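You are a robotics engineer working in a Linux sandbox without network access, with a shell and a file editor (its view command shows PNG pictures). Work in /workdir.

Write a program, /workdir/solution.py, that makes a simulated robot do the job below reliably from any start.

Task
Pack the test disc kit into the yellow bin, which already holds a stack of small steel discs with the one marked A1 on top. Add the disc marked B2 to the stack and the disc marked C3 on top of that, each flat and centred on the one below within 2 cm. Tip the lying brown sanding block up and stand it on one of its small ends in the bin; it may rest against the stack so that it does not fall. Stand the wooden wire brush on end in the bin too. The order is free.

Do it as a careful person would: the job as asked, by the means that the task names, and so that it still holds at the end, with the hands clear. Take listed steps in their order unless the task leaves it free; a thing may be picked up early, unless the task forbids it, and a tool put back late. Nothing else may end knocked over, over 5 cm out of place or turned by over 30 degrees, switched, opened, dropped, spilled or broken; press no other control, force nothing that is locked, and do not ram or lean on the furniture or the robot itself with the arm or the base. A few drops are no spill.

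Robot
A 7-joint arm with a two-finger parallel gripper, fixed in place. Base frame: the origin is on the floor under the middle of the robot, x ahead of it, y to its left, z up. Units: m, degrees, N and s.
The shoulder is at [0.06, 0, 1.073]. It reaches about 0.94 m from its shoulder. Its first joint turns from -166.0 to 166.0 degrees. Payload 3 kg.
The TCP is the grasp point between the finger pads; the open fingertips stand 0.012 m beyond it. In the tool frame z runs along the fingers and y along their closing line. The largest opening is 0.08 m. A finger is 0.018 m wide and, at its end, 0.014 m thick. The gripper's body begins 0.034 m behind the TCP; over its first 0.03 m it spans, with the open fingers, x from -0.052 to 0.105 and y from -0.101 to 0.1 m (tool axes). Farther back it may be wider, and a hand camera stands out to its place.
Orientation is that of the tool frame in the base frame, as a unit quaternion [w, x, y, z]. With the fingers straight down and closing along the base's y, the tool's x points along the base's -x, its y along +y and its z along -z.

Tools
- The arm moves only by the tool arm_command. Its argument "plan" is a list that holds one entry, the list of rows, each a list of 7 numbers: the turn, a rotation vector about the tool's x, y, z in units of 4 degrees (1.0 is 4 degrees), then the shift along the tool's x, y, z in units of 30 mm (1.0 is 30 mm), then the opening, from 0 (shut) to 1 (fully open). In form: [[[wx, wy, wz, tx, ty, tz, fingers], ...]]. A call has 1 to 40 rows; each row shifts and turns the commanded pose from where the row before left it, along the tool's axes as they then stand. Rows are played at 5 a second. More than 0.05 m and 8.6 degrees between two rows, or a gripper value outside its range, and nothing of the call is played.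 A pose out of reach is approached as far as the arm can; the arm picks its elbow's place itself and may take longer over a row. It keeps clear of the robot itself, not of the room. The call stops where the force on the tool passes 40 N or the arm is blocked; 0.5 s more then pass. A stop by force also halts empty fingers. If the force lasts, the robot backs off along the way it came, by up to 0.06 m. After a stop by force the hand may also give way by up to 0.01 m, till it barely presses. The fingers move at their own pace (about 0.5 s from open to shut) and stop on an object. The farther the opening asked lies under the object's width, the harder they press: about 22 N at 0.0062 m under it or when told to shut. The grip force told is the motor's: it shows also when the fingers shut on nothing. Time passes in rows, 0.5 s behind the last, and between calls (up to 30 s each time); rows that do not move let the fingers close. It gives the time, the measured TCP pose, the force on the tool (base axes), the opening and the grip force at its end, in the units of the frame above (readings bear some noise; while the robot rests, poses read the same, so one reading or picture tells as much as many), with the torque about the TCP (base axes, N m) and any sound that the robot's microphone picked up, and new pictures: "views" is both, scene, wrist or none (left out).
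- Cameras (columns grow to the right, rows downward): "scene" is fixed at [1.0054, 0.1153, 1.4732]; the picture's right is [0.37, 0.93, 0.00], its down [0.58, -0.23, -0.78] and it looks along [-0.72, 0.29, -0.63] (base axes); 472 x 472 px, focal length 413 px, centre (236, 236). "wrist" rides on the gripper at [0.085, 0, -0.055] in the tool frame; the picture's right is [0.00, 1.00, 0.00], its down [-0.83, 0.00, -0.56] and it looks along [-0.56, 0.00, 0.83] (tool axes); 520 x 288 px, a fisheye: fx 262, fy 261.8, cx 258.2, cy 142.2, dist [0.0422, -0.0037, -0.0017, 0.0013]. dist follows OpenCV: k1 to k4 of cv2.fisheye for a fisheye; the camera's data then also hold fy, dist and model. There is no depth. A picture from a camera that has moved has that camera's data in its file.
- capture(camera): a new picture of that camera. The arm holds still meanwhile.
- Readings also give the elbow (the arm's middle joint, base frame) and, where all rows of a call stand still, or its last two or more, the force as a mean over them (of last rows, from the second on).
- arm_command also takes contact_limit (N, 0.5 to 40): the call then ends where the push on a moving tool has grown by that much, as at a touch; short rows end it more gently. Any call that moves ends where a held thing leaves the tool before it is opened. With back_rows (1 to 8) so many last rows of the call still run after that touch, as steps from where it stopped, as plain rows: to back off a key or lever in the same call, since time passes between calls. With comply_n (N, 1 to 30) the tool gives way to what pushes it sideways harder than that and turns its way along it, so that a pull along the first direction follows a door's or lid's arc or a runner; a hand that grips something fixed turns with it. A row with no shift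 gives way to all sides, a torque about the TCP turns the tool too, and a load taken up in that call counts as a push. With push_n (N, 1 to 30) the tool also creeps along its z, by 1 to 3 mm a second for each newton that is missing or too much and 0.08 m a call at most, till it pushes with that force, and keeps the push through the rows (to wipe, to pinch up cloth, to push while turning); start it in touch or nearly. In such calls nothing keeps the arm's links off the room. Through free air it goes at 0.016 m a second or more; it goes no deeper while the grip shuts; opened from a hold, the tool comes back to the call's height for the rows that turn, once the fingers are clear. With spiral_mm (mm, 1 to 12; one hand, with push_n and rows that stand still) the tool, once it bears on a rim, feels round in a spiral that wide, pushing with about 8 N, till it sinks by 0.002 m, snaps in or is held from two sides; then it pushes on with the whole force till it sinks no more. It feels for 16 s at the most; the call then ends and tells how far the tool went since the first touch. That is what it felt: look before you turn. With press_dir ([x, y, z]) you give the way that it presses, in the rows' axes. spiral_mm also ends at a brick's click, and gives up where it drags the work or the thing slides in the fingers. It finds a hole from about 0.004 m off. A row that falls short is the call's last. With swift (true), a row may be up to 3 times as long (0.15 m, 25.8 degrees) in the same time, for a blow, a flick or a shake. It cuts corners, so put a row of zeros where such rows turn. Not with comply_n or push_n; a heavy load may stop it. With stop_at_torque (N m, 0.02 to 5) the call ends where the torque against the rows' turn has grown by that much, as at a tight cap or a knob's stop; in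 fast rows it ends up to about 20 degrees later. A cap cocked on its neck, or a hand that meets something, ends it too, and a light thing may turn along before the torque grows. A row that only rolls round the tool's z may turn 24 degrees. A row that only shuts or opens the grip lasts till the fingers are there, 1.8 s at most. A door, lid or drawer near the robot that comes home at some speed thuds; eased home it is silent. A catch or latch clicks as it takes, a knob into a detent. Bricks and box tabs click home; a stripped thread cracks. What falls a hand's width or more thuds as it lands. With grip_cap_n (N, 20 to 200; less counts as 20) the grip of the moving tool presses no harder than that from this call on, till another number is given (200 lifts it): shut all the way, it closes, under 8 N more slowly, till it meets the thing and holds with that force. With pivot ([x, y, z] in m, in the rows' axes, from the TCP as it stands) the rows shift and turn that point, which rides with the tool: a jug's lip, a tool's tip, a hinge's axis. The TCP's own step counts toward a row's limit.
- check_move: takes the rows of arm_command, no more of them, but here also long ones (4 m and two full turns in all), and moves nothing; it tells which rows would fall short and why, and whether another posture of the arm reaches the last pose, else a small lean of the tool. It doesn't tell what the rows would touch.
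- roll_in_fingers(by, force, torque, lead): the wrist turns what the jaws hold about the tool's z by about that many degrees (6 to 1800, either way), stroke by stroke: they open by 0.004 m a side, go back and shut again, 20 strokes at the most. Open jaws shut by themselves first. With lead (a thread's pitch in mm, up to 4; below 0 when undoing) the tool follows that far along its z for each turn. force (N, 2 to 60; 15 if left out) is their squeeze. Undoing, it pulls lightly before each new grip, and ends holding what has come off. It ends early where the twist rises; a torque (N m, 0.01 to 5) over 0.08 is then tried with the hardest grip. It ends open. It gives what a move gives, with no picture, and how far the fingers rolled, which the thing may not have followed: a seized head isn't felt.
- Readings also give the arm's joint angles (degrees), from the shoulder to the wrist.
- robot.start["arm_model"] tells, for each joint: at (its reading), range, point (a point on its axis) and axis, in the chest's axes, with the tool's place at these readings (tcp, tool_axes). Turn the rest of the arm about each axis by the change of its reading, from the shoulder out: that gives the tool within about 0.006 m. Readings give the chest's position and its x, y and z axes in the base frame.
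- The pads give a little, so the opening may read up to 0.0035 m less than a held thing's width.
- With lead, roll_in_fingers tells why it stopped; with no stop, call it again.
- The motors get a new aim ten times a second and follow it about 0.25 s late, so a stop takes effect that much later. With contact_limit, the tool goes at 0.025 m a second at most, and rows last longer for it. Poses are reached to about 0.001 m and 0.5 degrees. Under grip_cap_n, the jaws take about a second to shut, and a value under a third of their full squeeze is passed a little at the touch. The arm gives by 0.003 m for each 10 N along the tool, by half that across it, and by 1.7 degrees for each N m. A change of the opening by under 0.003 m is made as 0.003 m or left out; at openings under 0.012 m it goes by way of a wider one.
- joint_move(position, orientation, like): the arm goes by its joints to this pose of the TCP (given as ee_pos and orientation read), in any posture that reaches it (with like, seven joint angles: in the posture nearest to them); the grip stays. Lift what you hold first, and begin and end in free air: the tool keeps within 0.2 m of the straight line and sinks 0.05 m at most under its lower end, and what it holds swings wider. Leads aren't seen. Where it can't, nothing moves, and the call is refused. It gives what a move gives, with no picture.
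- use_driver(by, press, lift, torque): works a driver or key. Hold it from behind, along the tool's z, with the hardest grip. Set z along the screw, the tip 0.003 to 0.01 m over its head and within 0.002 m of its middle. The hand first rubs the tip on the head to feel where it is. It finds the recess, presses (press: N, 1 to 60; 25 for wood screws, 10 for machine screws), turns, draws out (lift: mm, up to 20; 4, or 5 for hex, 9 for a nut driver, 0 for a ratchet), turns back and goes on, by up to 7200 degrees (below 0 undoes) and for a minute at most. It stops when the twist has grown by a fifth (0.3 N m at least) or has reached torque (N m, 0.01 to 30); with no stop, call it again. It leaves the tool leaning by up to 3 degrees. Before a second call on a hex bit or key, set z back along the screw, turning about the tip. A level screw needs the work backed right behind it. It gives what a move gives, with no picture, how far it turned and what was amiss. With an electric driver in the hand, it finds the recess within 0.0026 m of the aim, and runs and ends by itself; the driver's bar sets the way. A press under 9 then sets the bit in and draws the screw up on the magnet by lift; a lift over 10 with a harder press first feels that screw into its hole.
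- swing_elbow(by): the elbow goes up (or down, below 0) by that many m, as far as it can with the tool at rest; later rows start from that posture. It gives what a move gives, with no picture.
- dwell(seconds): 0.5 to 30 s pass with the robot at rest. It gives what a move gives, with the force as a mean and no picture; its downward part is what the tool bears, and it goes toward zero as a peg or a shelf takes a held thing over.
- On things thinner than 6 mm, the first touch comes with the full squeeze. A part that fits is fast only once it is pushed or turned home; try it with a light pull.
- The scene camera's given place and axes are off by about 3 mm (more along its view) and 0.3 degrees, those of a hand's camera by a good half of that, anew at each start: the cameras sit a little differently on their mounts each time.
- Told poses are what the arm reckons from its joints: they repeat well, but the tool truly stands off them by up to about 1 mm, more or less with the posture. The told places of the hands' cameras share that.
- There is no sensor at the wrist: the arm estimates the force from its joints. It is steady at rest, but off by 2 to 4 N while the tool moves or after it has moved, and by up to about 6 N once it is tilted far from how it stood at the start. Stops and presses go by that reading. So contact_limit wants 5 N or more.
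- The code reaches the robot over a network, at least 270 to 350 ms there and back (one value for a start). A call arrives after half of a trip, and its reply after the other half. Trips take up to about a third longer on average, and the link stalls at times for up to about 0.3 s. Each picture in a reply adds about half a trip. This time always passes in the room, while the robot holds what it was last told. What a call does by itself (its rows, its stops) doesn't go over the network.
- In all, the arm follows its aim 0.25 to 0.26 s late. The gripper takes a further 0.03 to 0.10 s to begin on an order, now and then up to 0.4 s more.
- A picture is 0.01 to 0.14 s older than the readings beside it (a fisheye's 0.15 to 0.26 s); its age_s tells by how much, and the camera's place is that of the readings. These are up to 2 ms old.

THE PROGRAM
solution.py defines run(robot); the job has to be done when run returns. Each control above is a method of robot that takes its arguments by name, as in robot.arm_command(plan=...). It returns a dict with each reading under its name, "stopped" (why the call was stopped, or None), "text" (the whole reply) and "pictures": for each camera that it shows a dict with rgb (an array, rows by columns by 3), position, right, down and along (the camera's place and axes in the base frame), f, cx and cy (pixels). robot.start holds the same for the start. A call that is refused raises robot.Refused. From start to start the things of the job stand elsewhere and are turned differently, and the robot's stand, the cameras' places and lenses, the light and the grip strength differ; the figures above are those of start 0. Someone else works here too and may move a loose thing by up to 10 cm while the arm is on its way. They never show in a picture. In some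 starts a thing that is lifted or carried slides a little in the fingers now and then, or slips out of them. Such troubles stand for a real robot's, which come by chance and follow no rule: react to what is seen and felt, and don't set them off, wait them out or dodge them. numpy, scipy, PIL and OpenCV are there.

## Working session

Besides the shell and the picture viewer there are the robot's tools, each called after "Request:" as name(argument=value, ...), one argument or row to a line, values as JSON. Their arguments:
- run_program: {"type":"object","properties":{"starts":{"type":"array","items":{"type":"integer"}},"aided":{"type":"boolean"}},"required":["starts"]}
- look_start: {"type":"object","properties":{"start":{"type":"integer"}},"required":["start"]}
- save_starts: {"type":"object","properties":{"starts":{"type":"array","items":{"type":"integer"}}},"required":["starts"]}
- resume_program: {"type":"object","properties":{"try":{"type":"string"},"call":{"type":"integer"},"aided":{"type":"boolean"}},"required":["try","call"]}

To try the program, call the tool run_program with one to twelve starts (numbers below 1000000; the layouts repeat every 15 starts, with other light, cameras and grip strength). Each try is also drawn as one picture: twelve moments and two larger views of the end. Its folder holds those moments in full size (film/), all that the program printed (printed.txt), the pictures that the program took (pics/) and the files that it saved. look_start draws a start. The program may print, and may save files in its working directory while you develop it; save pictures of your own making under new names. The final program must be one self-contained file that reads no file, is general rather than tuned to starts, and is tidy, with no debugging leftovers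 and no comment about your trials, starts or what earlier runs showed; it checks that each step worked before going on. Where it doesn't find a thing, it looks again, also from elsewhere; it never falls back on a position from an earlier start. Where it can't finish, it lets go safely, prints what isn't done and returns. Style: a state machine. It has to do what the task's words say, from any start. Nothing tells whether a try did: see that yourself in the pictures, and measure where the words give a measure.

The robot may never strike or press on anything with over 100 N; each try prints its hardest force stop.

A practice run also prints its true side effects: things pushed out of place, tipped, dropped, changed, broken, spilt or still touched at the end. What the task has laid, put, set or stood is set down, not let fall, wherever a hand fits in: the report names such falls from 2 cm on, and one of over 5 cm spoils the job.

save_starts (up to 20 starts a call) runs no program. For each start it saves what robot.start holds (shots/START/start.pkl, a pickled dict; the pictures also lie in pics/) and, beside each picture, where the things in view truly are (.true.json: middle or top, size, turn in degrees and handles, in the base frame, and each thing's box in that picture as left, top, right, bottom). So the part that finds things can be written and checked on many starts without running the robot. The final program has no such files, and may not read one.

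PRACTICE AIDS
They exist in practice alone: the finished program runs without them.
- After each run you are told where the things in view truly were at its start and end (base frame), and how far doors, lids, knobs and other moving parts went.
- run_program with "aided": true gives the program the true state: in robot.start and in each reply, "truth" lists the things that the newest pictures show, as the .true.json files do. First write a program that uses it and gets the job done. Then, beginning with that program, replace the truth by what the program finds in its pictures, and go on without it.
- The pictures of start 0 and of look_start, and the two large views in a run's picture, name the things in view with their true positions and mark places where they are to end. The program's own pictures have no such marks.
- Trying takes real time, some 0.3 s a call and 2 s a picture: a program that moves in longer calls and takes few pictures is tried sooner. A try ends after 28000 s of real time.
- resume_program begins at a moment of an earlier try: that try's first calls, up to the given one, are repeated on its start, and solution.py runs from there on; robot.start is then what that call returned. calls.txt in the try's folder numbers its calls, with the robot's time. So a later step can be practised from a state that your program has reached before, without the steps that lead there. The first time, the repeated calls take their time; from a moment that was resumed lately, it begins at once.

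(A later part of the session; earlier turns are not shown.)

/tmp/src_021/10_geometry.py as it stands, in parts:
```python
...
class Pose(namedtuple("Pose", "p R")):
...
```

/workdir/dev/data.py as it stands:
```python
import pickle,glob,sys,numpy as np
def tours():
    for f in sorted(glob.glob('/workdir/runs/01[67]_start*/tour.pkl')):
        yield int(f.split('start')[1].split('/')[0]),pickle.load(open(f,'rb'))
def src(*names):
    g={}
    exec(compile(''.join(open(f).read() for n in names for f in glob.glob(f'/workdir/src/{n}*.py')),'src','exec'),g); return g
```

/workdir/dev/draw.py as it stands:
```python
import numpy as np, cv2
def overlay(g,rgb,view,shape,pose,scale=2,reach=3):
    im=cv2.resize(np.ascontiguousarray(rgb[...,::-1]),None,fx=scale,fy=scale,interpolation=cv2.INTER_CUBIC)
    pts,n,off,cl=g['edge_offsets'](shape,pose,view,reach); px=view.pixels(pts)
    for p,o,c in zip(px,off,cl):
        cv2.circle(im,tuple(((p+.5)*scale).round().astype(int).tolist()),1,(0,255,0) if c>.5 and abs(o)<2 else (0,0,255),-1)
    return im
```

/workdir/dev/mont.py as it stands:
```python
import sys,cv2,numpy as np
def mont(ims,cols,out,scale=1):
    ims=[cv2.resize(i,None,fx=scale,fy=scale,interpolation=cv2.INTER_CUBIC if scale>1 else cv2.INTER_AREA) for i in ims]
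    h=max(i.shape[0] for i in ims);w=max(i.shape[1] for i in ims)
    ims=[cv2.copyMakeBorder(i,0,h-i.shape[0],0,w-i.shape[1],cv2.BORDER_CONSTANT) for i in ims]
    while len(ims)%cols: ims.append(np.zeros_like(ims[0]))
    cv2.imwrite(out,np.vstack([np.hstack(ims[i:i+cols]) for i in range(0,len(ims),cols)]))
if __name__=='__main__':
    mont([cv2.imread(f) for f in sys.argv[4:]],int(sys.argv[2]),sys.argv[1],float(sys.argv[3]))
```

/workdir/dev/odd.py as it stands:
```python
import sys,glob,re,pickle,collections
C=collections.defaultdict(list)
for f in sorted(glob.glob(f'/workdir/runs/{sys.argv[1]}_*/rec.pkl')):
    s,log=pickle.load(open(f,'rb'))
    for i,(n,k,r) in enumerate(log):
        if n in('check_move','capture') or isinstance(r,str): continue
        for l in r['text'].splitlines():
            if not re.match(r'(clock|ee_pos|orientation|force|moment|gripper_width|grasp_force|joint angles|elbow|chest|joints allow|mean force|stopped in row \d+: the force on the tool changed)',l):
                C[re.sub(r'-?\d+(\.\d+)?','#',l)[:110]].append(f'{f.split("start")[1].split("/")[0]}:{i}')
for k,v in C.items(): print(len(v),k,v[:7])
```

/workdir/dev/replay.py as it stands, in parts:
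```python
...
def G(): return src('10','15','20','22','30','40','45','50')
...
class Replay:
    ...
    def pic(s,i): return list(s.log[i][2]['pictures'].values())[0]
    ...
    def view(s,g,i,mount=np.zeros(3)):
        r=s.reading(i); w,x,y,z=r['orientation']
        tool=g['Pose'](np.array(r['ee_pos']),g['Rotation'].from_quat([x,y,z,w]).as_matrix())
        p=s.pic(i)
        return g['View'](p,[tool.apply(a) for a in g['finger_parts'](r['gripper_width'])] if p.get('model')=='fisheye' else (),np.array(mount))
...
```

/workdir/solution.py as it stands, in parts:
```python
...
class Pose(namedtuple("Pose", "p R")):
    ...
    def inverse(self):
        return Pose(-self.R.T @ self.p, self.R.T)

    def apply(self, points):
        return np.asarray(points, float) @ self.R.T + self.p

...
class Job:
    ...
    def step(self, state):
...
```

Request:
run_program(
  starts=[122,124,125,126,127,128,129,130,131,132,133,135],
  aided=false,
)

```text
start 122: the program ran to its end; ended at 347 s after 172 calls; force stops 0; side effects: none; picture: runs/022_start122/film.png
truly, at the start (base frame, m): steel test disc middle [0.6, 0.241, 0.81], turned -169.0 degrees; steel test disc middle [0.305, 0.508, 0.874], turned 145.0 degrees; steel test disc middle [0.45, 0.627, 0.81], turned 29.0 degrees; sanding block middle [0.407, 0.269, 0.815], turned 16.0 degrees; parts bin middle [0.248, 0.548, 0.862], turned -125.0 degrees; wire brush middle [0.58, 0.472, 0.82], turned -134.0 degrees
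truly, at the end (base frame, m): steel test disc middle [0.306, 0.508, 0.894], turned -94.0 degrees; steel test disc middle [0.305, 0.508, 0.874], turned 145.0 degrees; steel test disc middle [0.304, 0.509, 0.914], turned 30.0 degrees; sanding block middle [0.223, 0.566, 0.859], turned -32.0 degrees; parts bin middle [0.248, 0.548, 0.862], turned -125.0 degrees; wire brush middle [0.359, 0.531, 0.937], turned 138.0 degrees; steel test disc middle [0.305, 0.508, 0.854], turned 145.0 degrees; steel test disc middle [0.305, 0.508, 0.834], turned 145.0 degrees; steel test disc middle [0.305, 0.508, 0.814], turned 145.0 degrees; kitchen scale tare button middle [0.325, 0.671, 0.819], slid to -0.0 (shut 0.0, open 0.002)
truly, parts that move: kitchen scale tare button slides from 0 (shut) to 2 (open) mm: -0 at the start, -0 to -0 on the way, -0 at the end
C3: could not get at it, or it has moved
brush: has shifted in the fingers
packed ['A1', 'B2', 'C3', 'block', 'brush']

start 124: the program ran to its end; ended at 304 s after 157 calls; force stops 0; side effects: none; picture: runs/022_start124/film.png
truly, at the start (base frame, m): steel test disc middle [0.423, 0.241, 0.81], turned 4.0 degrees; steel test disc middle [0.184, 0.495, 0.874], turned -45.0 degrees; steel test disc middle [0.323, 0.55, 0.81], turned 83.0 degrees; sanding block middle [0.604, 0.157, 0.815], turned 5.0 degrees; parts bin middle [0.233, 0.446, 0.862], turned 45.0 degrees; wire brush middle [0.555, 0.527, 0.82], turned -42.0 degrees; steel test disc middle [0.184, 0.495, 0.854], turned -45.0 degrees; steel test disc middle [0.184, 0.495, 0.834], turned -45.0 degrees; steel test disc middle [0.184, 0.495, 0.814], turned -45.0 degrees
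truly, at the end (base frame, m): steel test disc middle [0.182, 0.497, 0.894], turned 154.0 degrees; steel test disc middle [0.184, 0.495, 0.874], turned -45.0 degrees; steel test disc middle [0.181, 0.497, 0.914], turned -6.0 degrees; sanding block middle [0.255, 0.425, 0.859], turned -48.0 degrees; parts bin middle [0.233, 0.446, 0.862], turned 45.0 degrees; wire brush middle [0.199, 0.554, 0.937], turned -51.0 degrees; steel test disc middle [0.184, 0.495, 0.854], turned -45.0 degrees; steel test disc middle [0.184, 0.495, 0.834], turned -45.0 degrees; kitchen scale tare button middle [0.254, 0.671, 0.819], slid to -0.0 (shut 0.0, open 0.002); kitchen scale middle [0.275, 0.771, 0.809], turned -45.0 degrees
truly, parts that move: kitchen scale tare button slides from 0 (shut) to 2 (open) mm: -0 at the start, -0 to -0 on the way, -0 at the end; mould cleaner bottle trigger turns from 0 (shut) to 20 (open) degrees: -0 at the start, -0 to -0 on the way, -0 at the end
packed ['A1', 'B2', 'C3', 'block', 'brush']

start 125: the program ran to its end; ended at 380 s after 195 calls; force stops 0; side effects: none; picture: runs/022_start125/film.png
truly, at the start (base frame, m): steel test disc middle [0.499, 0.301, 0.81], turned 52.0 degrees; steel test disc middle [0.238, 0.558, 0.874], turned -138.0 degrees; steel test disc middle [0.431, 0.727, 0.81], turned 37.0 degrees; sanding block middle [0.404, 0.182, 0.815], turned 95.0 degrees; parts bin middle [0.185, 0.512, 0.862], turned -48.0 degrees; wire brush middle [0.549, 0.472, 0.82], turned -45.0 degrees; steel test disc middle [0.238, 0.558, 0.854], turned -138.0 degrees; steel test disc middle [0.237, 0.558, 0.834], turned -138.0 degrees; steel test disc middle [0.237, 0.558, 0.814], turned -138.0 degrees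; kitchen scale tare button middle [0.254, 0.671, 0.819], slid to -0.0 (shut 0.0, open 0.002)
truly, at the end (base frame, m): steel test disc middle [0.236, 0.558, 0.894], turned 126.0 degrees; steel test disc middle [0.238, 0.559, 0.874], turned -139.0 degrees; steel test disc middle [0.236, 0.558, 0.914], turned -8.0 degrees; sanding block middle [0.162, 0.493, 0.859], turned 45.0 degrees; parts bin middle [0.185, 0.512, 0.862], turned -48.0 degrees; wire brush middle [0.228, 0.615, 0.936], turned -145.0 degrees; steel test disc middle [0.237, 0.558, 0.854], turned -139.0 degrees; steel test disc middle [0.237, 0.558, 0.834], turned -138.0 degrees; steel test disc middle [0.237, 0.558, 0.814], turned -138.0 degrees; kitchen scale tare button middle [0.254, 0.671, 0.819], slid to -0.0 (shut 0.0, open 0.002)
truly, parts that move: kitchen scale tare button slides from 0 (shut) to 2 (open) mm: -0 at the start, -0 to -0 on the way, -0 at the end
bin: its stack was not made out
bin: its stack was not made out
B2: not between the fingers
brush: has shifted in the fingers
packed ['A1', 'B2', 'C3', 'block', 'brush']

start 126: the program ran to its end; ended at 411 s after 221 calls; force stops 0; side effects: none; picture: runs/022_start126/film.png
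truly, at the start (base frame, m): steel test disc middle [0.485, 0.475, 0.81], turned 143.0 degrees; steel test disc middle [0.209, 0.467, 0.874], turned 112.0 degrees; steel test disc middle [0.361, 0.602, 0.81], turned 18.0 degrees; sanding block middle [0.406, 0.331, 0.815], turned -20.0 degrees; parts bin middle [0.182, 0.532, 0.862], turned -158.0 degrees; wire brush middle [0.617, 0.405, 0.82], turned 47.0 degrees; steel test disc middle [0.209, 0.467, 0.854], turned 112.0 degrees; steel test disc middle [0.209, 0.467, 0.834], turned 112.0 degrees; steel test disc middle [0.209, 0.467, 0.814], turned 112.0 degrees
truly, at the end (base frame, m): steel test disc middle [0.208, 0.468, 0.894], turned 140.0 degrees; steel test disc middle [0.209, 0.467, 0.874], turned 112.0 degrees; steel test disc middle [0.207, 0.47, 0.914], turned -13.0 degrees; sanding block middle [0.17, 0.561, 0.859], turned -71.0 degrees; parts bin middle [0.182, 0.532, 0.862], turned -158.0 degrees; wire brush middle [0.137, 0.502, 0.884], turned 108.0 degrees; steel test disc middle [0.209, 0.467, 0.854], turned 112.0 degrees; steel test disc middle [0.209, 0.467, 0.834], turned 112.0 degrees; steel test disc middle [0.209, 0.467, 0.814], turned 112.0 degrees; kitchen scale tare button middle [0.289, 0.706, 0.819], slid to -0.0 (shut 0.0, open 0.002)
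truly, parts that move: kitchen scale tare button slides from 0 (shut) to 2 (open) mm: -0 at the start, -0 to -0 on the way, -0 at the end; mould cleaner bottle trigger turns from 0 (shut) to 20 (open) degrees: -0 at the start, -0 to -0 on the way, -0 at the end
B2: could not get at it, or it has moved
brush: does not stand as it should
brush: not found
brush: not found
packed ['A1', 'B2', 'C3', 'block']

start 127: the program ran to its end; ended at 358 s after 174 calls; force stops 0; side effects: none; picture: runs/022_start127/film.png
truly, at the start (base frame, m): steel test disc middle [0.564, 0.29, 0.81], turned 99.0 degrees; steel test disc middle [0.115, 0.47, 0.874], turned 52.0 degrees; steel test disc middle [0.466, 0.537, 0.81], turned -122.0 degrees; sanding block middle [0.245, 0.39, 0.815], turned 56.0 degrees; parts bin middle [0.158, 0.525, 0.862], turned 142.0 degrees; wire brush middle [0.52, 0.635, 0.82], turned -49.0 degrees; steel test disc middle [0.115, 0.47, 0.854], turned 52.0 degrees; steel test disc middle [0.115, 0.47, 0.834], turned 52.0 degrees; steel test disc middle [0.115, 0.47, 0.814], turned 52.0 degrees
truly, at the end (base frame, m): steel test disc middle [0.114, 0.469, 0.894], turned 129.0 degrees; steel test disc middle [0.115, 0.47, 0.874], turned 52.0 degrees; steel test disc middle [0.114, 0.469, 0.914], turned -107.0 degrees; sanding block middle [0.176, 0.551, 0.859], turned -134.0 degrees; parts bin middle [0.158, 0.525, 0.862], turned 142.0 degrees; wire brush middle [0.056, 0.477, 0.936], turned 55.0 degrees; steel test disc middle [0.115, 0.47, 0.854], turned 52.0 degrees; steel test disc middle [0.115, 0.47, 0.834], turned 52.0 degrees; steel test disc middle [0.115, 0.47, 0.814], turned 52.0 degrees
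truly, parts that move: kitchen scale tare button slides from 0 (shut) to 2 (open) mm: -0 at the start, -0 to -0 on the way, -0 at the end; mould cleaner bottle trigger turns from 0 (shut) to 20 (open) degrees: -0 at the start, -0 to -0 on the way, -0 at the end
block: drawn into the open
packed ['A1', 'B2', 'C3', 'block', 'brush']

start 128: the program ran to its end; ended at 329 s after 167 calls; force stops 0; side effects: none; picture: runs/022_start128/film.png
truly, at the start (base frame, m): steel test disc middle [0.596, 0.474, 0.81], turned 98.0 degrees; steel test disc middle [0.307, 0.575, 0.874], turned 165.0 degrees; steel test disc middle [0.466, 0.699, 0.81], turned 138.0 degrees; sanding block middle [0.455, 0.378, 0.815], turned 163.0 degrees; parts bin middle [0.24, 0.593, 0.862], turned -105.0 degrees; wire brush middle [0.638, 0.585, 0.82], turned 123.0 degrees
truly, at the end (base frame, m): steel test disc middle [0.306, 0.575, 0.894], turned 98.0 degrees; steel test disc middle [0.307, 0.575, 0.874], turned 165.0 degrees; steel test disc middle [0.306, 0.575, 0.914], turned -177.0 degrees; sanding block middle [0.211, 0.601, 0.859], turned -12.0 degrees; parts bin middle [0.24, 0.593, 0.862], turned -105.0 degrees; wire brush middle [0.349, 0.615, 0.937], turned 159.0 degrees; steel test disc middle [0.307, 0.575, 0.854], turned 165.0 degrees; steel test disc middle [0.307, 0.575, 0.834], turned 165.0 degrees; steel test disc middle [0.307, 0.575, 0.814], turned 165.0 degrees; kitchen scale tare button middle [0.325, 0.742, 0.819], slid to -0.0 (shut 0.0, open 0.002)
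truly, parts that move: kitchen scale tare button slides from 0 (shut) to 2 (open) mm: -0 at the start, -0 to -0 on the way, -0 at the end; mould cleaner bottle trigger turns from 0 (shut) to 20 (open) degrees: -0 at the start, -0 to -0 on the way, -0 at the end
block: could not get at it, or it has moved
packed ['A1', 'B2', 'C3', 'block', 'brush']

start 129: the program ran to its end; ended at 331 s after 172 calls; force stops 0; side effects: none; picture: runs/022_start129/film.png
truly, at the start (base frame, m): steel test disc middle [0.571, -0.021, 0.81], turned -84.0 degrees; steel test disc middle [0.539, 0.409, 0.874], turned -130.0 degrees; steel test disc middle [0.709, 0.176, 0.81], turned 92.0 degrees; sanding block middle [0.483, -0.14, 0.815], turned 89.0 degrees; parts bin middle [0.493, 0.356, 0.862], turned -40.0 degrees; wire brush middle [0.758, -0.062, 0.82], turned -79.0 degrees
truly, at the end (base frame, m): steel test disc middle [0.54, 0.411, 0.894], turned -23.0 degrees; steel test disc middle [0.539, 0.409, 0.874], turned -130.0 degrees; steel test disc middle [0.54, 0.411, 0.914], turned 106.0 degrees; sanding block middle [0.473, 0.333, 0.859], turned -123.0 degrees; parts bin middle [0.493, 0.356, 0.862], turned -40.0 degrees; wire brush middle [0.596, 0.4, 0.937], turned -125.0 degrees; steel test disc middle [0.539, 0.409, 0.854], turned -130.0 degrees; steel test disc middle [0.538, 0.409, 0.834], turned -130.0 degrees; steel test disc middle [0.538, 0.409, 0.814], turned -130.0 degrees; kitchen scale tare button middle [0.704, 0.295, 0.819], slid to -0.0 (shut 0.0, open 0.002); kitchen scale middle [0.79, 0.35, 0.809], turned -90.0 degrees
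truly, parts that move: kitchen scale tare button slides from 0 (shut) to 2 (open) mm: -0 at the start, -0 to -0 on the way, -0 at the end
B2: not between the fingers
packed ['A1', 'B2', 'C3', 'block', 'brush']

start 130: the program ran to its end; ended at 317 s after 156 calls; force stops 0; side effects: none; picture: runs/022_start130/film.png
truly, at the start (base frame, m): steel test disc middle [0.506, 0.327, 0.81], turned -159.0 degrees; steel test disc middle [0.02, 0.717, 0.874], turned -45.0 degrees; steel test disc middle [0.303, 0.484, 0.81], turned 140.0 degrees; sanding block middle [0.44, 0.175, 0.815], turned 124.0 degrees; parts bin middle [0.069, 0.668, 0.862], turned 45.0 degrees; wire brush middle [0.486, 0.714, 0.82], turned -25.0 degrees
truly, at the end (base frame, m): steel test disc middle [0.02, 0.719, 0.894], turned -69.0 degrees; steel test disc middle [0.02, 0.717, 0.874], turned -45.0 degrees; steel test disc middle [0.019, 0.72, 0.914], turned -176.0 degrees; sanding block middle [0.09, 0.645, 0.859], turned -43.0 degrees; parts bin middle [0.069, 0.668, 0.862], turned 45.0 degrees; wire brush middle [-0.036, 0.704, 0.936], turned -51.0 degrees; steel test disc middle [0.02, 0.717, 0.854], turned -45.0 degrees; steel test disc middle [0.02, 0.717, 0.834], turned -45.0 degrees; steel test disc middle [0.02, 0.717, 0.814], turned -45.0 degrees; kitchen scale tare button middle [0.254, 0.742, 0.819], slid to -0.0 (shut 0.0, open 0.002); kitchen scale middle [0.276, 0.841, 0.809], turned -45.0 degrees
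truly, parts that move: kitchen scale tare button slides from 0 (shut) to 2 (open) mm: -0 at the start, -0 to -0 on the way, -0 at the end
packed ['A1', 'B2', 'C3', 'block', 'brush']

start 131: the program ran to its end; ended at 316 s after 167 calls; force stops 0; side effects: none; picture: runs/022_start131/film.png
truly, at the start (base frame, m): steel test disc middle [0.504, 0.408, 0.81], turned 24.0 degrees; steel test disc middle [0.204, 0.465, 0.874], turned -80.0 degrees; steel test disc middle [0.408, 0.671, 0.81], turned -154.0 degrees; sanding block middle [0.566, 0.255, 0.815], turned -35.0 degrees; parts bin middle [0.216, 0.396, 0.862], turned 10.0 degrees; wire brush middle [0.543, 0.538, 0.82], turned -40.0 degrees; steel test disc middle [0.204, 0.465, 0.854], turned -80.0 degrees; steel test disc middle [0.204, 0.465, 0.834], turned -80.0 degrees; steel test disc middle [0.204, 0.465, 0.814], turned -80.0 degrees
truly, at the end (base frame, m): steel test disc middle [0.205, 0.466, 0.894], turned 39.0 degrees; steel test disc middle [0.204, 0.465, 0.874], turned -80.0 degrees; steel test disc middle [0.207, 0.464, 0.914], turned -109.0 degrees; sanding block middle [0.222, 0.367, 0.859], turned -72.0 degrees; parts bin middle [0.216, 0.396, 0.862], turned 10.0 degrees; wire brush middle [0.152, 0.487, 0.937], turned -88.0 degrees; steel test disc middle [0.204, 0.465, 0.854], turned -80.0 degrees; steel test disc middle [0.204, 0.465, 0.834], turned -80.0 degrees; steel test disc middle [0.204, 0.465, 0.814], turned -80.0 degrees; kitchen scale tare button middle [0.254, 0.671, 0.819], slid to -0.0 (shut 0.0, open 0.002)
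truly, parts that move: kitchen scale tare button slides from 0 (shut) to 2 (open) mm: -0 at the start, -0 to -0 on the way, -0 at the end; mould cleaner bottle trigger turns from 0 (shut) to 20 (open) degrees: -0 at the start, -0 to -0 on the way, -0 at the end
C3: could not get at it, or it has moved
packed ['A1', 'B2', 'C3', 'block', 'brush']

start 132: the program ran to its end; ended at 316 s after 156 calls; force stops 0; side effects: none; picture: runs/022_start132/film.png
truly, at the start (base frame, m): steel test disc middle [0.551, 0.477, 0.81], turned -130.0 degrees; steel test disc middle [0.284, 0.469, 0.874], turned 132.0 degrees; steel test disc middle [0.548, 0.323, 0.81], turned 34.0 degrees; sanding block middle [0.427, 0.378, 0.815], turned -106.0 degrees; parts bin middle [0.237, 0.521, 0.862], turned -138.0 degrees; wire brush middle [0.626, 0.527, 0.82], turned -42.0 degrees
truly, at the end (base frame, m): steel test disc middle [0.284, 0.469, 0.894], turned -25.0 degrees; steel test disc middle [0.284, 0.469, 0.874], turned 132.0 degrees; steel test disc middle [0.282, 0.471, 0.914], turned 49.0 degrees; sanding block middle [0.216, 0.544, 0.859], turned -45.0 degrees; parts bin middle [0.237, 0.521, 0.862], turned -138.0 degrees; wire brush middle [0.34, 0.479, 0.937], turned 124.0 degrees; steel test disc middle [0.284, 0.469, 0.854], turned 132.0 degrees; steel test disc middle [0.284, 0.469, 0.834], turned 132.0 degrees; steel test disc middle [0.284, 0.469, 0.814], turned 132.0 degrees; kitchen scale tare button middle [0.325, 0.671, 0.819], slid to -0.0 (shut 0.0, open 0.002)
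truly, parts that move: kitchen scale tare button slides from 0 (shut) to 2 (open) mm: -0 at the start, -0 to -0 on the way, -0 at the end
packed ['A1', 'B2', 'C3', 'block', 'brush']

start 133: the program ran to its end; ended at 344 s after 169 calls; force stops 0; side effects: none; picture: runs/022_start133/film.png
truly, at the start (base frame, m): steel test disc middle [0.614, 0.43, 0.81], turned -111.0 degrees; steel test disc middle [0.198, 0.511, 0.874], turned -21.0 degrees; steel test disc middle [0.421, 0.684, 0.81], turned 121.0 degrees; sanding block middle [0.44, 0.342, 0.815], turned -95.0 degrees; parts bin middle [0.264, 0.486, 0.862], turned 69.0 degrees; wire brush middle [0.626, 0.598, 0.82], turned -42.0 degrees
truly, at the end (base frame, m): steel test disc middle [0.197, 0.512, 0.894], turned -88.0 degrees; steel test disc middle [0.198, 0.511, 0.874], turned -21.0 degrees; steel test disc middle [0.197, 0.512, 0.914], turned -179.0 degrees; sanding block middle [0.293, 0.475, 0.859], turned 149.0 degrees; parts bin middle [0.264, 0.486, 0.862], turned 69.0 degrees; wire brush middle [0.188, 0.57, 0.936], turned -18.0 degrees; steel test disc middle [0.198, 0.511, 0.854], turned -21.0 degrees; steel test disc middle [0.198, 0.511, 0.834], turned -21.0 degrees; steel test disc middle [0.198, 0.511, 0.814], turned -21.0 degrees; kitchen scale tare button middle [0.325, 0.742, 0.819], slid to -0.0 (shut 0.0, open 0.002)
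truly, parts that move: kitchen scale tare button slides from 0 (shut) to 2 (open) mm: -0 at the start, -0 to -0 on the way, -0 at the end; mould cleaner bottle trigger turns from 0 (shut) to 20 (open) degrees: -0 at the start, -0 to -0 on the way, -0 at the end
B2: the hand met something
packed ['A1', 'B2', 'C3', 'block', 'brush']

start 135: the program ran to its end; ended at 321 s after 155 calls; force stops 0; side effects: none; picture: runs/022_start135/film.png
truly, at the start (base frame, m): steel test disc middle [0.44, 0.745, 0.81], turned 133.0 degrees; steel test disc middle [0.108, 0.595, 0.874], turned 89.0 degrees; steel test disc middle [0.326, 0.555, 0.81], turned -151.0 degrees; sanding block middle [0.578, 0.248, 0.815], turned -180.0 degrees; parts bin middle [0.11, 0.665, 0.862], turned 179.0 degrees; wire brush middle [0.528, 0.513, 0.82], turned -157.0 degrees
truly, at the end (base frame, m): steel test disc middle [0.107, 0.594, 0.894], turned -92.0 degrees; steel test disc middle [0.108, 0.595, 0.874], turned 89.0 degrees; steel test disc middle [0.106, 0.594, 0.914], turned -151.0 degrees; sanding block middle [0.112, 0.697, 0.859], turned 99.0 degrees; parts bin middle [0.11, 0.665, 0.862], turned 179.0 degrees; wire brush middle [0.155, 0.564, 0.937], turned 87.0 degrees; steel test disc middle [0.108, 0.595, 0.854], turned 89.0 degrees; steel test disc middle [0.108, 0.595, 0.834], turned 89.0 degrees; steel test disc middle [0.108, 0.595, 0.814], turned 89.0 degrees
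truly, parts that move: kitchen scale tare button slides from 0 (shut) to 2 (open) mm: -0 at the start, -0 to -0 on the way, -0 at the end; mould cleaner bottle trigger turns from 0 (shut) to 20 (open) degrees: -0 at the start, -0 to -0 on the way, -0 at the end
packed ['A1', 'B2', 'C3', 'block', 'brush']
```

```bash
cd /workdir
python dev/odd.py 022; grep -E "brush|SOUND" runs/022_start126/trace.txt | cut -c1-200;  grep -E "STOP" runs/022_start126/trace.txt | tail -1; for s in 122 125; do grep -E "brush (LIFT|CARRY)|SURVEY" runs/022_start$s/trace.txt | cut -c1-200; done; grep -E -B1 "B2 GRASP" runs/022_start133/trace.txt | cut -c1-220; grep -h "GRASP -> " runs/022_*/trace.txt | awk '{print $3,$6,$(NF-1),$NF}' | sort | uniq -c | awk '{printf "%s %s %s %s %s; ", $1,$2,$3,$4,$5}'
```

```text
149 t=276 brush FIND -> PLAN miss  w 0.0798 wir1.00 wir0.59
153 t=280 brush PLAN -> GRASP miss  w 0.0798 cost 2.10 crowd 0.00 lean 0 
160 t=300 brush GRASP -> LIFT miss  w 0.0226 wir1.00 wir0.99
162 t=306 brush LIFT -> CARRY miss  slid [13.8 -0.5 -0.4] [0.4 4.9 0.6] w 0.0228 wir0.85
165 t=316 brush CARRY -> SET_DOWN miss  slid [13.8 -1.1  2.2] [0.1 4.9 0.7] w 0.0227 wir0.88 AIM 1.00 1.00 [0.3 0.2]
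170 t=331 brush SET_DOWN -> CHECK  
176 t=338 brush CHECK -> CHOOSE  wir0.26 wir0.26 wir0.24 wir0.24 wir0.25 wir0.29
196 t=368 brush FIND -> CHECK miss  w 0.0798 wir0.53 wir0.62 wir0.54 wir0.44
200 t=375 brush CHECK -> CHOOSE  bin0.90 dis1.00 san0.96 san0.96
217 t=403 brush FIND -> CHECK miss  w 0.0798 wir0.49 wir0.45
221 t=410 brush CHECK -> CHOOSE  bin0.90 dis1.00 san0.95 san0.95
221 t=410 brush FINISH -> END  
    168 arm_command STOP stopped in row 7: the force on the tool changed by as much as was asked; the commanded pose now lies on the ro [0.1778, 0.4057, 1.0489] [0.2, -2.3, -0.7] 0.0227
3 t=4 None FIND_BIN -> SURVEY  bin0.88 bin0.97
11 t=23 None SURVEY -> CHOOSE mount [1.1 0.8 2.4] bin  A1  dis1.00 dis0.68 dis1.00 dis0.74 dis1.00 bin0.87
154 t=306 brush LIFT -> CARRY miss  slid [8.7 0.7 1.5] [ 0.1  3.1 -0.5] w 0.0228 wir0.80
158 t=320 brush CARRY -> CARRY miss  slid [20.7  0.9  1.8] [-0.3  9.7  0.2] w 0.0226 wir0.90
161 t=323 brush CARRY -> SET_DOWN miss  slid [21.1  0.1  2.8] [-0.1 10.1  0.3] w 0.0226 wir0.86 AIM 1.00 1.00 [-2.6 -0.1]
3 t=2 None FIND_BIN -> SURVEY  bin0.96 bin0.86
11 t=21 None SURVEY -> FIND_BIN mount [0. 0. 0.] bin  A1 False dis0.71 dis1.00 dis0.76 dis0.70 dis0.69
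14 t=25 None FIND_BIN -> SURVEY  bin0.95 bin0.79
22 t=43 None SURVEY -> FIND_BIN mount [0. 0. 0.] bin  A1 False dis0.71 dis1.00 dis0.71 dis0.70 dis0.76
25 t=48 None FIND_BIN -> SURVEY  bin0.96 bin0.79
33 t=66 None SURVEY -> CHOOSE mount [-1.5 -0.8 -1.2] bin  A1  dis0.70 dis1.00 dis0.72 dis0.70 dis1.00 bin0.93
178 t=350 brush LIFT -> CARRY miss  slid [-15.4   0.3  -1.6] [ 0.  -8.7 -0.2] w 0.0227 wir0.69
181 t=355 brush CARRY -> CARRY miss  slid [22.2 -0.  -0.5] [-0.7  9.  -0.1] w 0.0227 wir0.88
184 t=358 brush CARRY -> SET_DOWN miss  slid [20.2 -0.3  0.7] [-0.3  7.5 -0.6] w 0.0227 wir0.87 AIM 1.00 0.99 [-1.  -0.7]
    24 arm_command STOP stopped in row 13: the force on the tool changed by as much as was asked; the commanded pose now lies on the r [0.6129, 0.4295, 0.8324] [-1.4, -0.1, 0.6] 0.08
27 t=56 B2 GRASP -> CHOOSE miss  w 0.08 dis1.00
--
33 t=63 B2 PLAN -> GRASP miss  w 0.08 cost 1.53 crowd 0.45 lean 0 
40 t=84 B2 GRASP -> LIFT miss  w 0.0673 dis1.00 dis1.00
1 B2 CHOOSE 0.08 dis0.00; 1 B2 CHOOSE 0.08 dis1.00; 1 B2 CHOOSE dis0.90 dis0.10; 1 B2 CHOOSE dis0.99 dis0.21; 1 B2 LIFT dis0.84 dis0.91; 1 B2 LIFT dis0.95 dis0.81; 1 B2 LIFT dis0.97 dis0.94; 1 B2 LIFT dis0.98 dis0.99; 1 B2 LIFT dis1.00 dis0.88; 2 B2 LIFT dis1.00 dis0.91; 1 B2 LIFT dis1.00 dis0.96; 1 B2 LIFT dis1.00 dis0.97; 1 B2 LIFT dis1.00 dis0.98; 2 B2 LIFT dis1.00 dis1.00; 1 C3 CHOOSE 0.0796 dis0.03; 1 C3 CHOOSE 0.0798 dis0.03; 1 C3 LIFT dis0.91 dis0.94; 1 C3 LIFT dis0.97 dis0.82; 1 C3 LIFT dis0.98 dis0.91; 1 C3 LIFT dis0.98 dis0.99; 1 C3 LIFT dis0.99 dis0.78; 1 C3 LIFT dis1.00 dis0.94; 1 C3 LIFT dis1.00 dis0.95; 2 C3 LIFT dis1.00 dis0.97; 2 C3 LIFT dis1.00 dis0.99; 1 C3 LIFT dis1.00 dis1.00; 1 block CHOOSE 0.0799 san0.00; 1 block LIFT san0.99 san0.87; 1 block LIFT san0.99 san1.00; 1 block LIFT san1.00 san0.79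; 1 block LIFT san1.00 san0.88; 1 block LIFT san1.00 san0.89; 1 block LIFT san1.00 san0.90; 1 block LIFT san1.00 san0.92; 2 block LIFT san1.00 san0.93; 4 block LIFT san1.00 san0.94; 1 block LIFT san1.00 san0.95; 1 block LIFT san1.00 san0.98; 2 block LIFT san1.00 san0.99; 7 block LIFT san1.00 san1.00; 1 brush LIFT wir1.00 wir0.89; 1 brush LIFT wir1.00 wir0.93; 3 brush LIFT wir1.00 wir0.94; 3 brush LIFT wir1.00 wir0.95; 1 brush LIFT wir1.00 wir0.96; 1 brush LIFT wir1.00 wir0.99; 2 brush LIFT wir1.00 wir1.00; 
```

View /workdir/runs/022_start126/film.png

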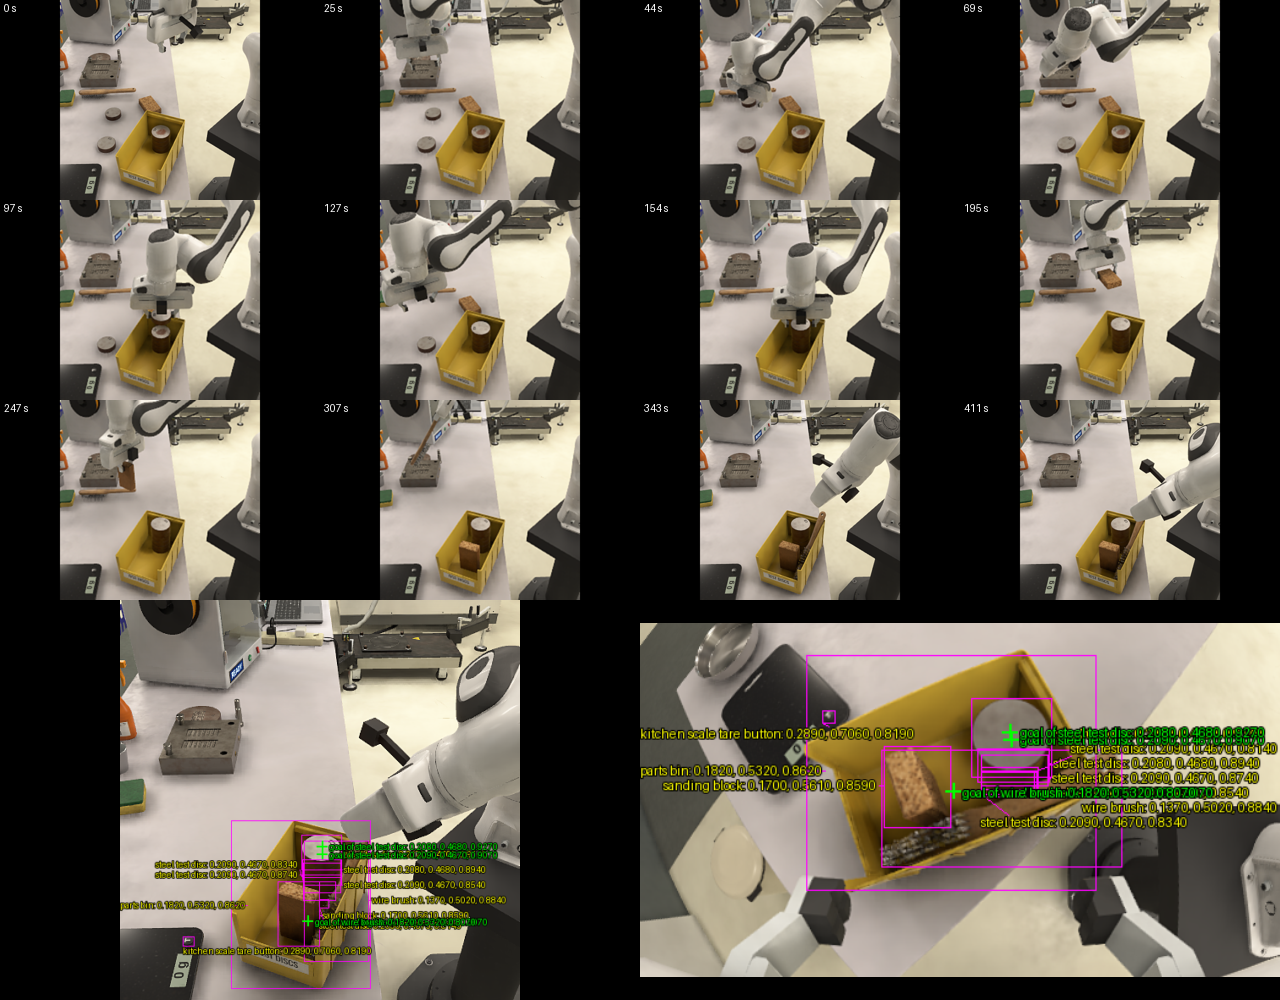

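```bash
cd /workdir; cat > dev/brushdown.py <<'E'
"""how the brush stood at release, per run: python dev/brushdown.py 022"""
import sys,glob,re; sys.path.insert(0,'/workdir/dev')
from replay import *
np.set_printoptions(precision=1,suppress=True,linewidth=170)
for d in sorted(glob.glob(f'/workdir/runs/{sys.argv[1]}_*')):
    run=d.split('/')[-1]; g={}; f=d+'/solution.py'
    exec(compile(open(f).read(),f,'exec'),g); g['print']=lambda *a:None
    r=Replay(run); job=g['Job'](r); S=g['State']; state=S.FIND_BIN
    while state is not S.END:
        n0=r.pos; nxt=job.step(state)
        if state is S.SET_DOWN and job.item=='brush':
            i=[k for k in range(n0,r.pos) if r.log[k][0]=='arm_command' and r.log[k][2]['stopped']][-1]
            rd=r.log[i][2]; w,x,y,z=rd['orientation']; tool=g['Pose'](np.array(rd['ee_pos']),g['Rotation'].from_quat([x,y,z,w]).as_matrix())
            b=job.box.inverse()@tool@job.held; t=job.box.inverse()@tool
            print(run[-3:],'foot',1000*b.apply(g['BRUSH_FOOT']),'lean back %.1f side %.1f yaw %.0f'%(np.degrees(np.arcsin(-b.R[1,0])),np.degrees(np.arcsin(-b.R[0,0])),g['heading'](b.R[:,2])-90),
                  'tcp',1000*t.p,'F',job.box.R.T@rd['force'],'Fafter',job.box.R.T@r.log[i+1][2]['force'],'toolz',np.round(t.R[:,2],2).tolist(),end=' ')
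        if state is S.CHECK and job.item=='brush':
            if 'brush' in job.packed: b=job.packed['brush']; print('-> foot',1000*b.apply(g['BRUSH_FOOT']),'back %.1f side %.1f'%(np.degrees(np.arcsin(-b.R[1,0])),np.degrees(np.arcsin(-b.R[0,0]))),flush=True)
            else: print('FELL',flush=True)
            break
        state=nxt
E
time python dev/brushdown.py 022
```

```text
122 foot [-51.6  82.1   6.9] lean back 8.9 side 0.1 yaw -0 tcp [-51.2 121.4 248.2] F [ 1.  -0.4  0.4] Fafter [ 1.1 -0.7 -0.3] toolz [-0.0, -0.19, -0.98] -> foot [-51.4  83.5   5.9] back 12.3 side 0.9
124 foot [50.8 81.6  7.7] lean back 9.1 side 0.1 yaw -0 tcp [ 51.4 123.2 249. ] F [ 1.5  1.3 -1.1] Fafter [ 0.9  1.8 -1.8] toolz [0.01, -0.14, -0.99] -> foot [49.5 83.7  5. ] back 11.5 side 1.0
125 foot [-51.4  79.7  10.1] lean back 9.5 side 0.2 yaw -0 tcp [-51.6 124.7 247.7] F [ 0.6 -2.   0. ] Fafter [ 0.9 -1.4  1.3] toolz [0.0, -0.24, -0.97] -> foot [-52.3  79.2   6.9] back 13.6 side 1.2
126 foot [51.6 74.5  6.7] lean back 9.2 side -0.0 yaw -10 tcp [ 51.  117.5 248.9] F [ 0.6  2.2 -0.7] Fafter [ 0.6  2.3 -1.2] toolz [0.01, -0.08, -1.0] FELL
127 foot [51.7 79.9  6.9] lean back 9.2 side -0.1 yaw 0 tcp [ 50.4 121.2 247.8] F [ 0.8  0.8 -1.1] Fafter [ 0.8  0.9 -1.4] toolz [0.01, -0.12, -0.99] -> foot [52.3 81.   5. ] back 13.7 side -0.5
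128 foot [-51.3  81.5   7.7] lean back 9.0 side 0.2 yaw -0 tcp [-51.3 119.9 249.1] F [1.1 0.6 0.5] Fafter [1.  0.6 0.2] toolz [0.0, -0.04, -1.0] -> foot [-50.   83.2   5.7] back 12.0 side 0.7
129 foot [51.5 82.7 10.3] lean back 9.0 side -0.1 yaw 0 tcp [ 50.4 124.8 249.6] F [-1.9 -0.3 -0.9] Fafter [-1.9 -0.4 -1.1] toolz [0.02, 0.08, -1.0] -> foot [51.9 82.4  7. ] back 11.9 side -0.7
130 foot [-52.8  80.8   5.9] lean back 9.2 side 0.2 yaw -0 tcp [-52.5 121.1 245.7] F [-0.   1.1  0.6] Fafter [0.2 1.1 0.4] toolz [0.01, -0.12, -0.99] -> foot [-52.9  82.    5.2] back 12.3 side 0.9
131 foot [-49.9  82.4   8.3] lean back 8.6 side -0.1 yaw -0 tcp [-49.5 121.3 249.8] F [-0.4  1.   1.3] Fafter [-0.5  0.8  1.2] toolz [0.01, -0.12, -0.99] -> foot [-50.4  83.9   6.1] back 11.5 side 1.3
132 foot [-51.5  82.7   8.4] lean back 8.8 side -0.0 yaw 0 tcp [-50.8 122.5 249.8] F [ 0.1 -0.1  0.2] Fafter [ 1.1 -0.2 -0.3] toolz [0.0, -0.09, -1.0] -> foot [-50.2  83.5   5.4] back 12.2 side 1.1
133 foot [52.4 80.4  3.6] lean back 9.4 side -0.3 yaw 0 tcp [ 52.2 121.3 244.2] F [-0.8  1.5 -0.1] Fafter [-1.1  1.  -0.5] toolz [0.0, -0.43, -0.9] -> foot [51.  79.6  6. ] back 13.8 side -0.3
135 foot [-48.9  84.9   8.3] lean back 9.0 side 0.0 yaw -12 tcp [-48.7 124.8 247.3] F [ 0.7 -0.5  0.9] Fafter [ 0.7 -0.3  0.6] toolz [-0.04, -0.36, -0.93] -> foot [-47.8  85.3   5.3] back 11.3 side 0.6
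real	5m35.152s
user	5m33.200s
sys	0m1.283s
```

```bash
cd /workdir; cat /tmp/s3.py; python /tmp/s3.py 022_start126 1.2 164 173 175 161; python - <<'E'
import sys; sys.path.insert(0,'/workdir/dev')
from replay import *
r=Replay('022_start126')
for i in range(163,172):
    n,k,x=r.log[i]; print(i,n,{a:b for a,b in k.items() if a!='plan'},len(k.get('plan',[[]])[0]),x.get('clock'),x.get('ee_pos'),x.get('force'),x.get('moment'),x.get('gripper_width'),(x['stopped'] or '')[:300])
E
```

```text
import sys; sys.path.insert(0,'/workdir/dev')
from replay import *
r=Replay(sys.argv[1]); idx=[int(a) for a in sys.argv[3:]]
if not idx: print([i for i,(n,k,_) in enumerate(r.log) if n=='capture'])
else: mont([r.pic(i)['rgb'][...,::-1].copy() for i in idx],3,'/tmp/a.png',float(sys.argv[2]))
163 arm_command {} 38 315.8 [0.1661, 0.4334, 1.1891] [-0.4, -2.7, -2.8] [0.17, -0.06, 0.33] 0.0227 
164 capture {'camera': 'wrist'} 0 None None None None None 
165 arm_command {} 1 317.4 [0.1659, 0.4333, 1.1915] [-0.7, -3.4, -2.0] [0.23, -0.09, 0.17] 0.0227 
166 arm_command {'contact_limit': 6} 32 324.6 [0.1766, 0.406, 1.0595] [1.6, -2.5, -4.0] [0.28, 0.21, 0.17] 0.0227 
167 arm_command {'contact_limit': 5} 11 326.8 [0.1778, 0.4057, 1.0489] [0.2, -2.3, -0.7] [0.27, 0.08, 0.26] 0.0227 stopped in row 7: the force on the tool changed by as much as was asked; the commanded pose now lies on the row's line, as far along as the tool got
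168 arm_command {} 6 329.1 [0.1778, 0.4057, 1.0489] [0.3, -2.3, -1.2] [0.3, 0.07, 0.25] 0.0497 
169 arm_command {} 4 330.7 [0.1798, 0.4016, 1.1082] [-0.3, -1.6, -2.3] [0.01, -0.13, 0.1] 0.0497 
170 check_move {} 1 None None None None None 
171 arm_command {} 2 332.2 [0.1797, 0.4016, 1.1528] [-1.3, -2.8, -1.4] [0.34, -0.27, 0.22] 0.0497 
```

```bash
cd /workdir; cat > /tmp/k4.py <<'E'
import sys; sys.path.insert(0,'/workdir/dev')
from replay import *
ims=[]
for run,idx in (('022_start125',(177,180)),('022_start122',(153,157)),('022_start125',(4,8))):
    r=Replay(run)
    for i in idx: ims.append(r.pic(i)['rgb'][...,::-1].copy())
mont(ims,2,'/tmp/a.png',1.3)
E
python /tmp/k4.py; cat dev/draw.py
```

```text
import numpy as np, cv2
def overlay(g,rgb,view,shape,pose,scale=2,reach=3):
    im=cv2.resize(np.ascontiguousarray(rgb[...,::-1]),None,fx=scale,fy=scale,interpolation=cv2.INTER_CUBIC)
    pts,n,off,cl=g['edge_offsets'](shape,pose,view,reach); px=view.pixels(pts)
    for p,o,c in zip(px,off,cl):
        cv2.circle(im,tuple(((p+.5)*scale).round().astype(int).tolist()),1,(0,255,0) if c>.5 and abs(o)<2 else (0,0,255),-1)
    return im
```

View /tmp/a.png

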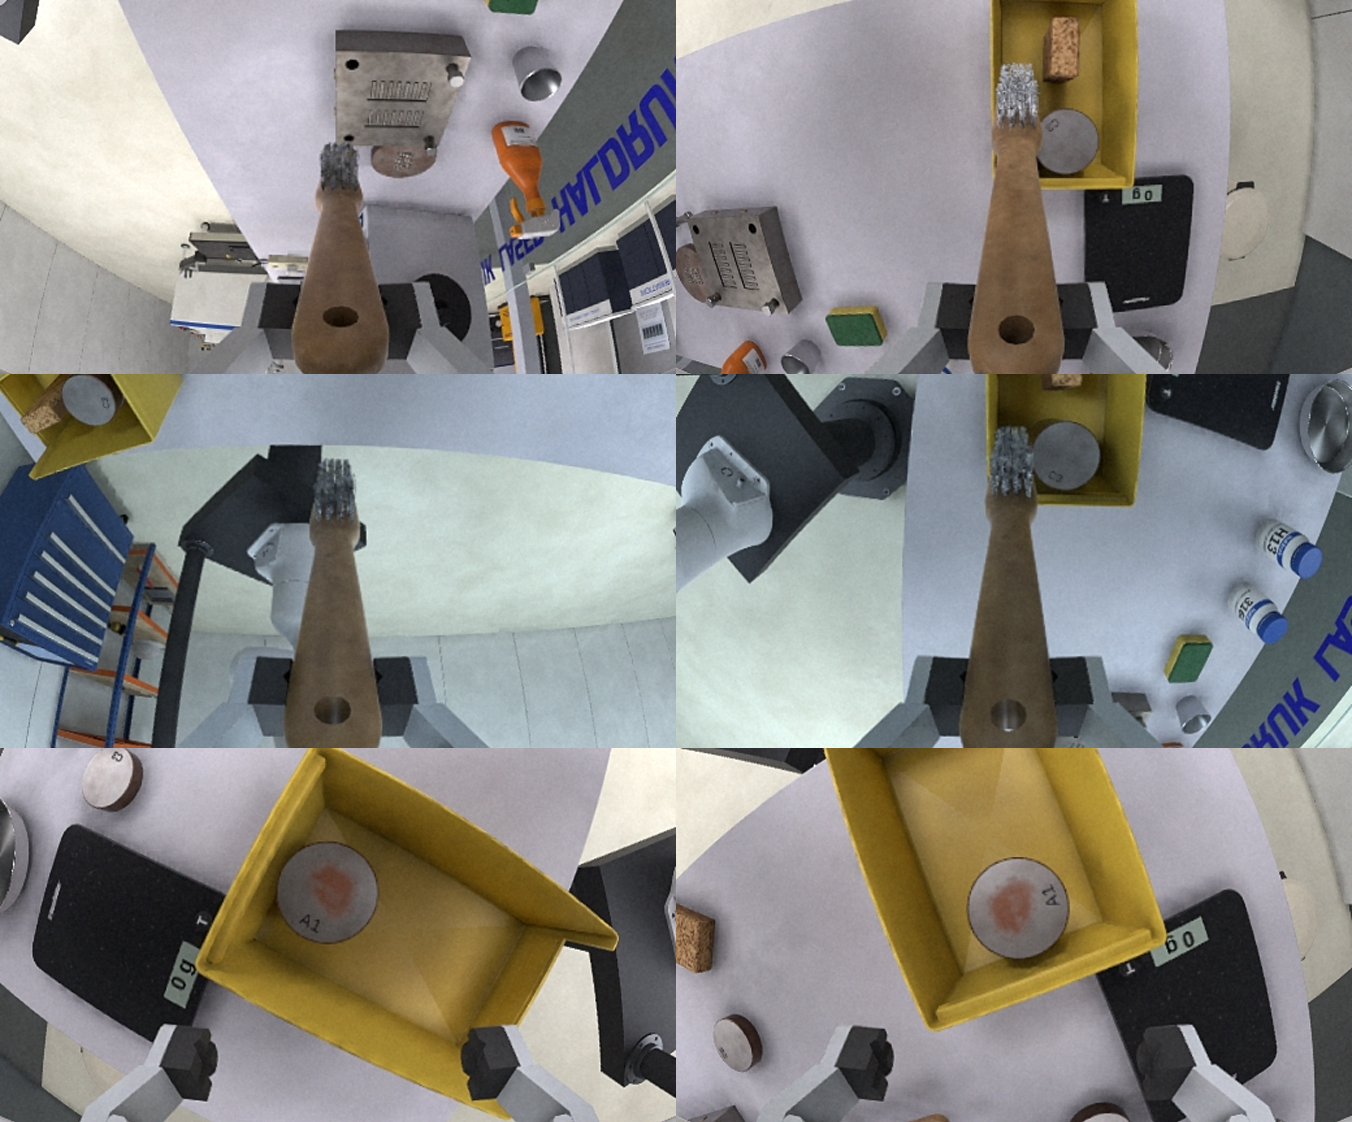

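```bash
cd /workdir; cat > /tmp/k5.py <<'E'
import sys,glob; sys.path.insert(0,'/workdir/dev')
from replay import *
g=G(); Pose=g['Pose']; Z=g['Z']
r=Replay('022_start125'); c=np.array([0.238,0.558,0.874])
for i in (4,6,8,10,15,17,19,21):
    v=r.view(g,i); out=[]
    for n in range(2,6):
        rest=Pose((0.804+(n-.5)*.02)*Z,np.eye(3))
        f=g['find_shape'](g['DISC'],rest,[v],c,0.06); s,p=f[0]
        p2=g['fit'](g['DISC'],p,[v],g['ON_A_LEVEL'])
        out.append('%.2f/%.2f/%d'%(s,g['fits'](g['DISC'],p2,[v]),1000*np.linalg.norm((p2.p-c)[:2])))
    print(i,out)
E
python /tmp/k5.py
```

```text
4 ['0.16/0.70/7', '0.49/0.72/3', '0.37/1.00/0', '0.36/0.46/80']
6 ['0.21/0.73/10', '0.38/0.76/5', '0.25/1.00/2', '0.31/0.57/72']
8 ['0.20/0.79/12', '0.48/0.70/0', '0.26/1.00/2', '0.33/0.48/75']
10 ['0.21/0.79/10', '0.47/0.68/1', '0.29/1.00/1', '0.30/0.47/74']
15 ['0.14/0.80/16', '0.44/0.74/3', '0.39/1.00/1', '0.35/0.43/84']
17 ['0.18/0.73/18', '0.37/0.71/2', '0.23/1.00/3', '0.29/0.58/72']
19 ['0.18/0.78/11', '0.48/0.70/0', '0.24/1.00/2', '0.27/0.46/76']
21 ['0.21/0.75/11', '0.43/0.68/0', '0.30/1.00/1', '0.35/0.49/85']
```

```bash
cd /workdir; python - <<'E'
import glob,re,sys
sys.path.insert(0,'dev')
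from replay import *
for d in sorted(glob.glob('runs/02[012]_*')):
    t=open(d+'/trace.txt').read()
    m=re.findall(r'(\d+) t=(\d+) brush (?:LIFT|CARRY) -> \w+ .*slid \[[^\]]*\] \[([^\]]*)\]',t)
    if len(m)<2: continue
    a,b=[float(x[2].split()[1]) for x in m[:2]]
    r=Replay(d[5:]); calls=[(n[0]+str(len(k['plan'][0])) if 'plan' in k else n[0]) for n,k,_ in r.log[int(m[0][0]):int(m[1][0])-1]]
    print(d[5:],a,b,round(b-a,1),calls,end=' | ')
E
```

```text
020_start10 11.8 12.1 0.3 ['c8', 'a25'] | 020_start11 8.3 8.6 0.3 ['c7', 'a23'] | 020_start12 19.0 19.2 0.2 ['c4', 'a11'] | 020_start13 14.6 14.3 -0.3 ['c8', 'c14', 'a38'] | 020_start14 -6.4 2.3 8.7 ['c4', 'a11'] | 020_start2 9.1 10.1 1.0 ['c6', 'c14', 'a40', 'a10'] | 020_start3 3.1 3.4 0.3 ['c8', 'c14', 'a38'] | 020_start4 -1.4 7.5 8.9 ['c8', 'a28'] | 020_start5 11.4 11.4 0.0 ['c5', 'a15'] | 020_start6 15.9 15.6 -0.3 ['c7', 'c14', 'a38'] | 020_start8 5.9 6.6 0.7 ['c7', 'a23'] | 020_start9 0.8 2.0 1.2 ['c7', 'a21'] | 021_start105 11.4 11.2 -0.2 ['c5', 'a17'] | 021_start106 10.6 10.8 0.2 ['c4', 'a12'] | 021_start107 6.5 7.7 1.2 ['c6', 'a17'] | 021_start108 2.6 8.5 5.9 ['c8', 'c14', 'a38'] | 021_start110 13.0 13.9 0.9 ['c6', 'a15'] | 021_start111 -6.3 -6.4 -0.1 ['c7', 'a20'] | 021_start112 4.2 3.6 -0.6 ['c5', 'c14', 'a40', 'a10'] | 021_start114 7.0 5.8 -1.2 ['c7', 'a21'] | 021_start116 -0.2 9.0 9.2 ['c7', 'a23'] | 021_start117 13.2 13.1 -0.1 ['c4', 'a9'] | 021_start118 5.2 5.3 0.1 ['c8', 'c14', 'a38'] | 021_start119 3.2 2.1 -1.1 ['c4', 'a11'] | 022_start122 3.1 9.7 6.6 ['c14', 'a40', 'a10'] | 022_start124 14.1 13.2 -0.9 ['c8', 'a28'] | 022_start125 -8.7 9.0 17.7 ['c6', 'a16'] | 022_start126 4.9 4.9 0.0 ['c14', 'a38'] | 022_start127 14.1 14.1 0.0 ['c14', 'a40', 'a10'] | 022_start128 5.7 6.8 1.1 ['c7', 'a23'] | 022_start129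 14.3 13.7 -0.6 ['c7', 'a21'] | 022_start130 1.7 2.3 0.6 ['c8', 'a25'] | 022_start131 13.3 13.8 0.5 ['c7', 'a23'] | 022_start132 15.2 15.4 0.2 ['c4', 'a9'] | 022_start133 -4.2 -4.2 0.0 ['c14', 'a38'] | 022_start135 -4.3 -0.5 3.8 ['c5', 'a12'] | 
```

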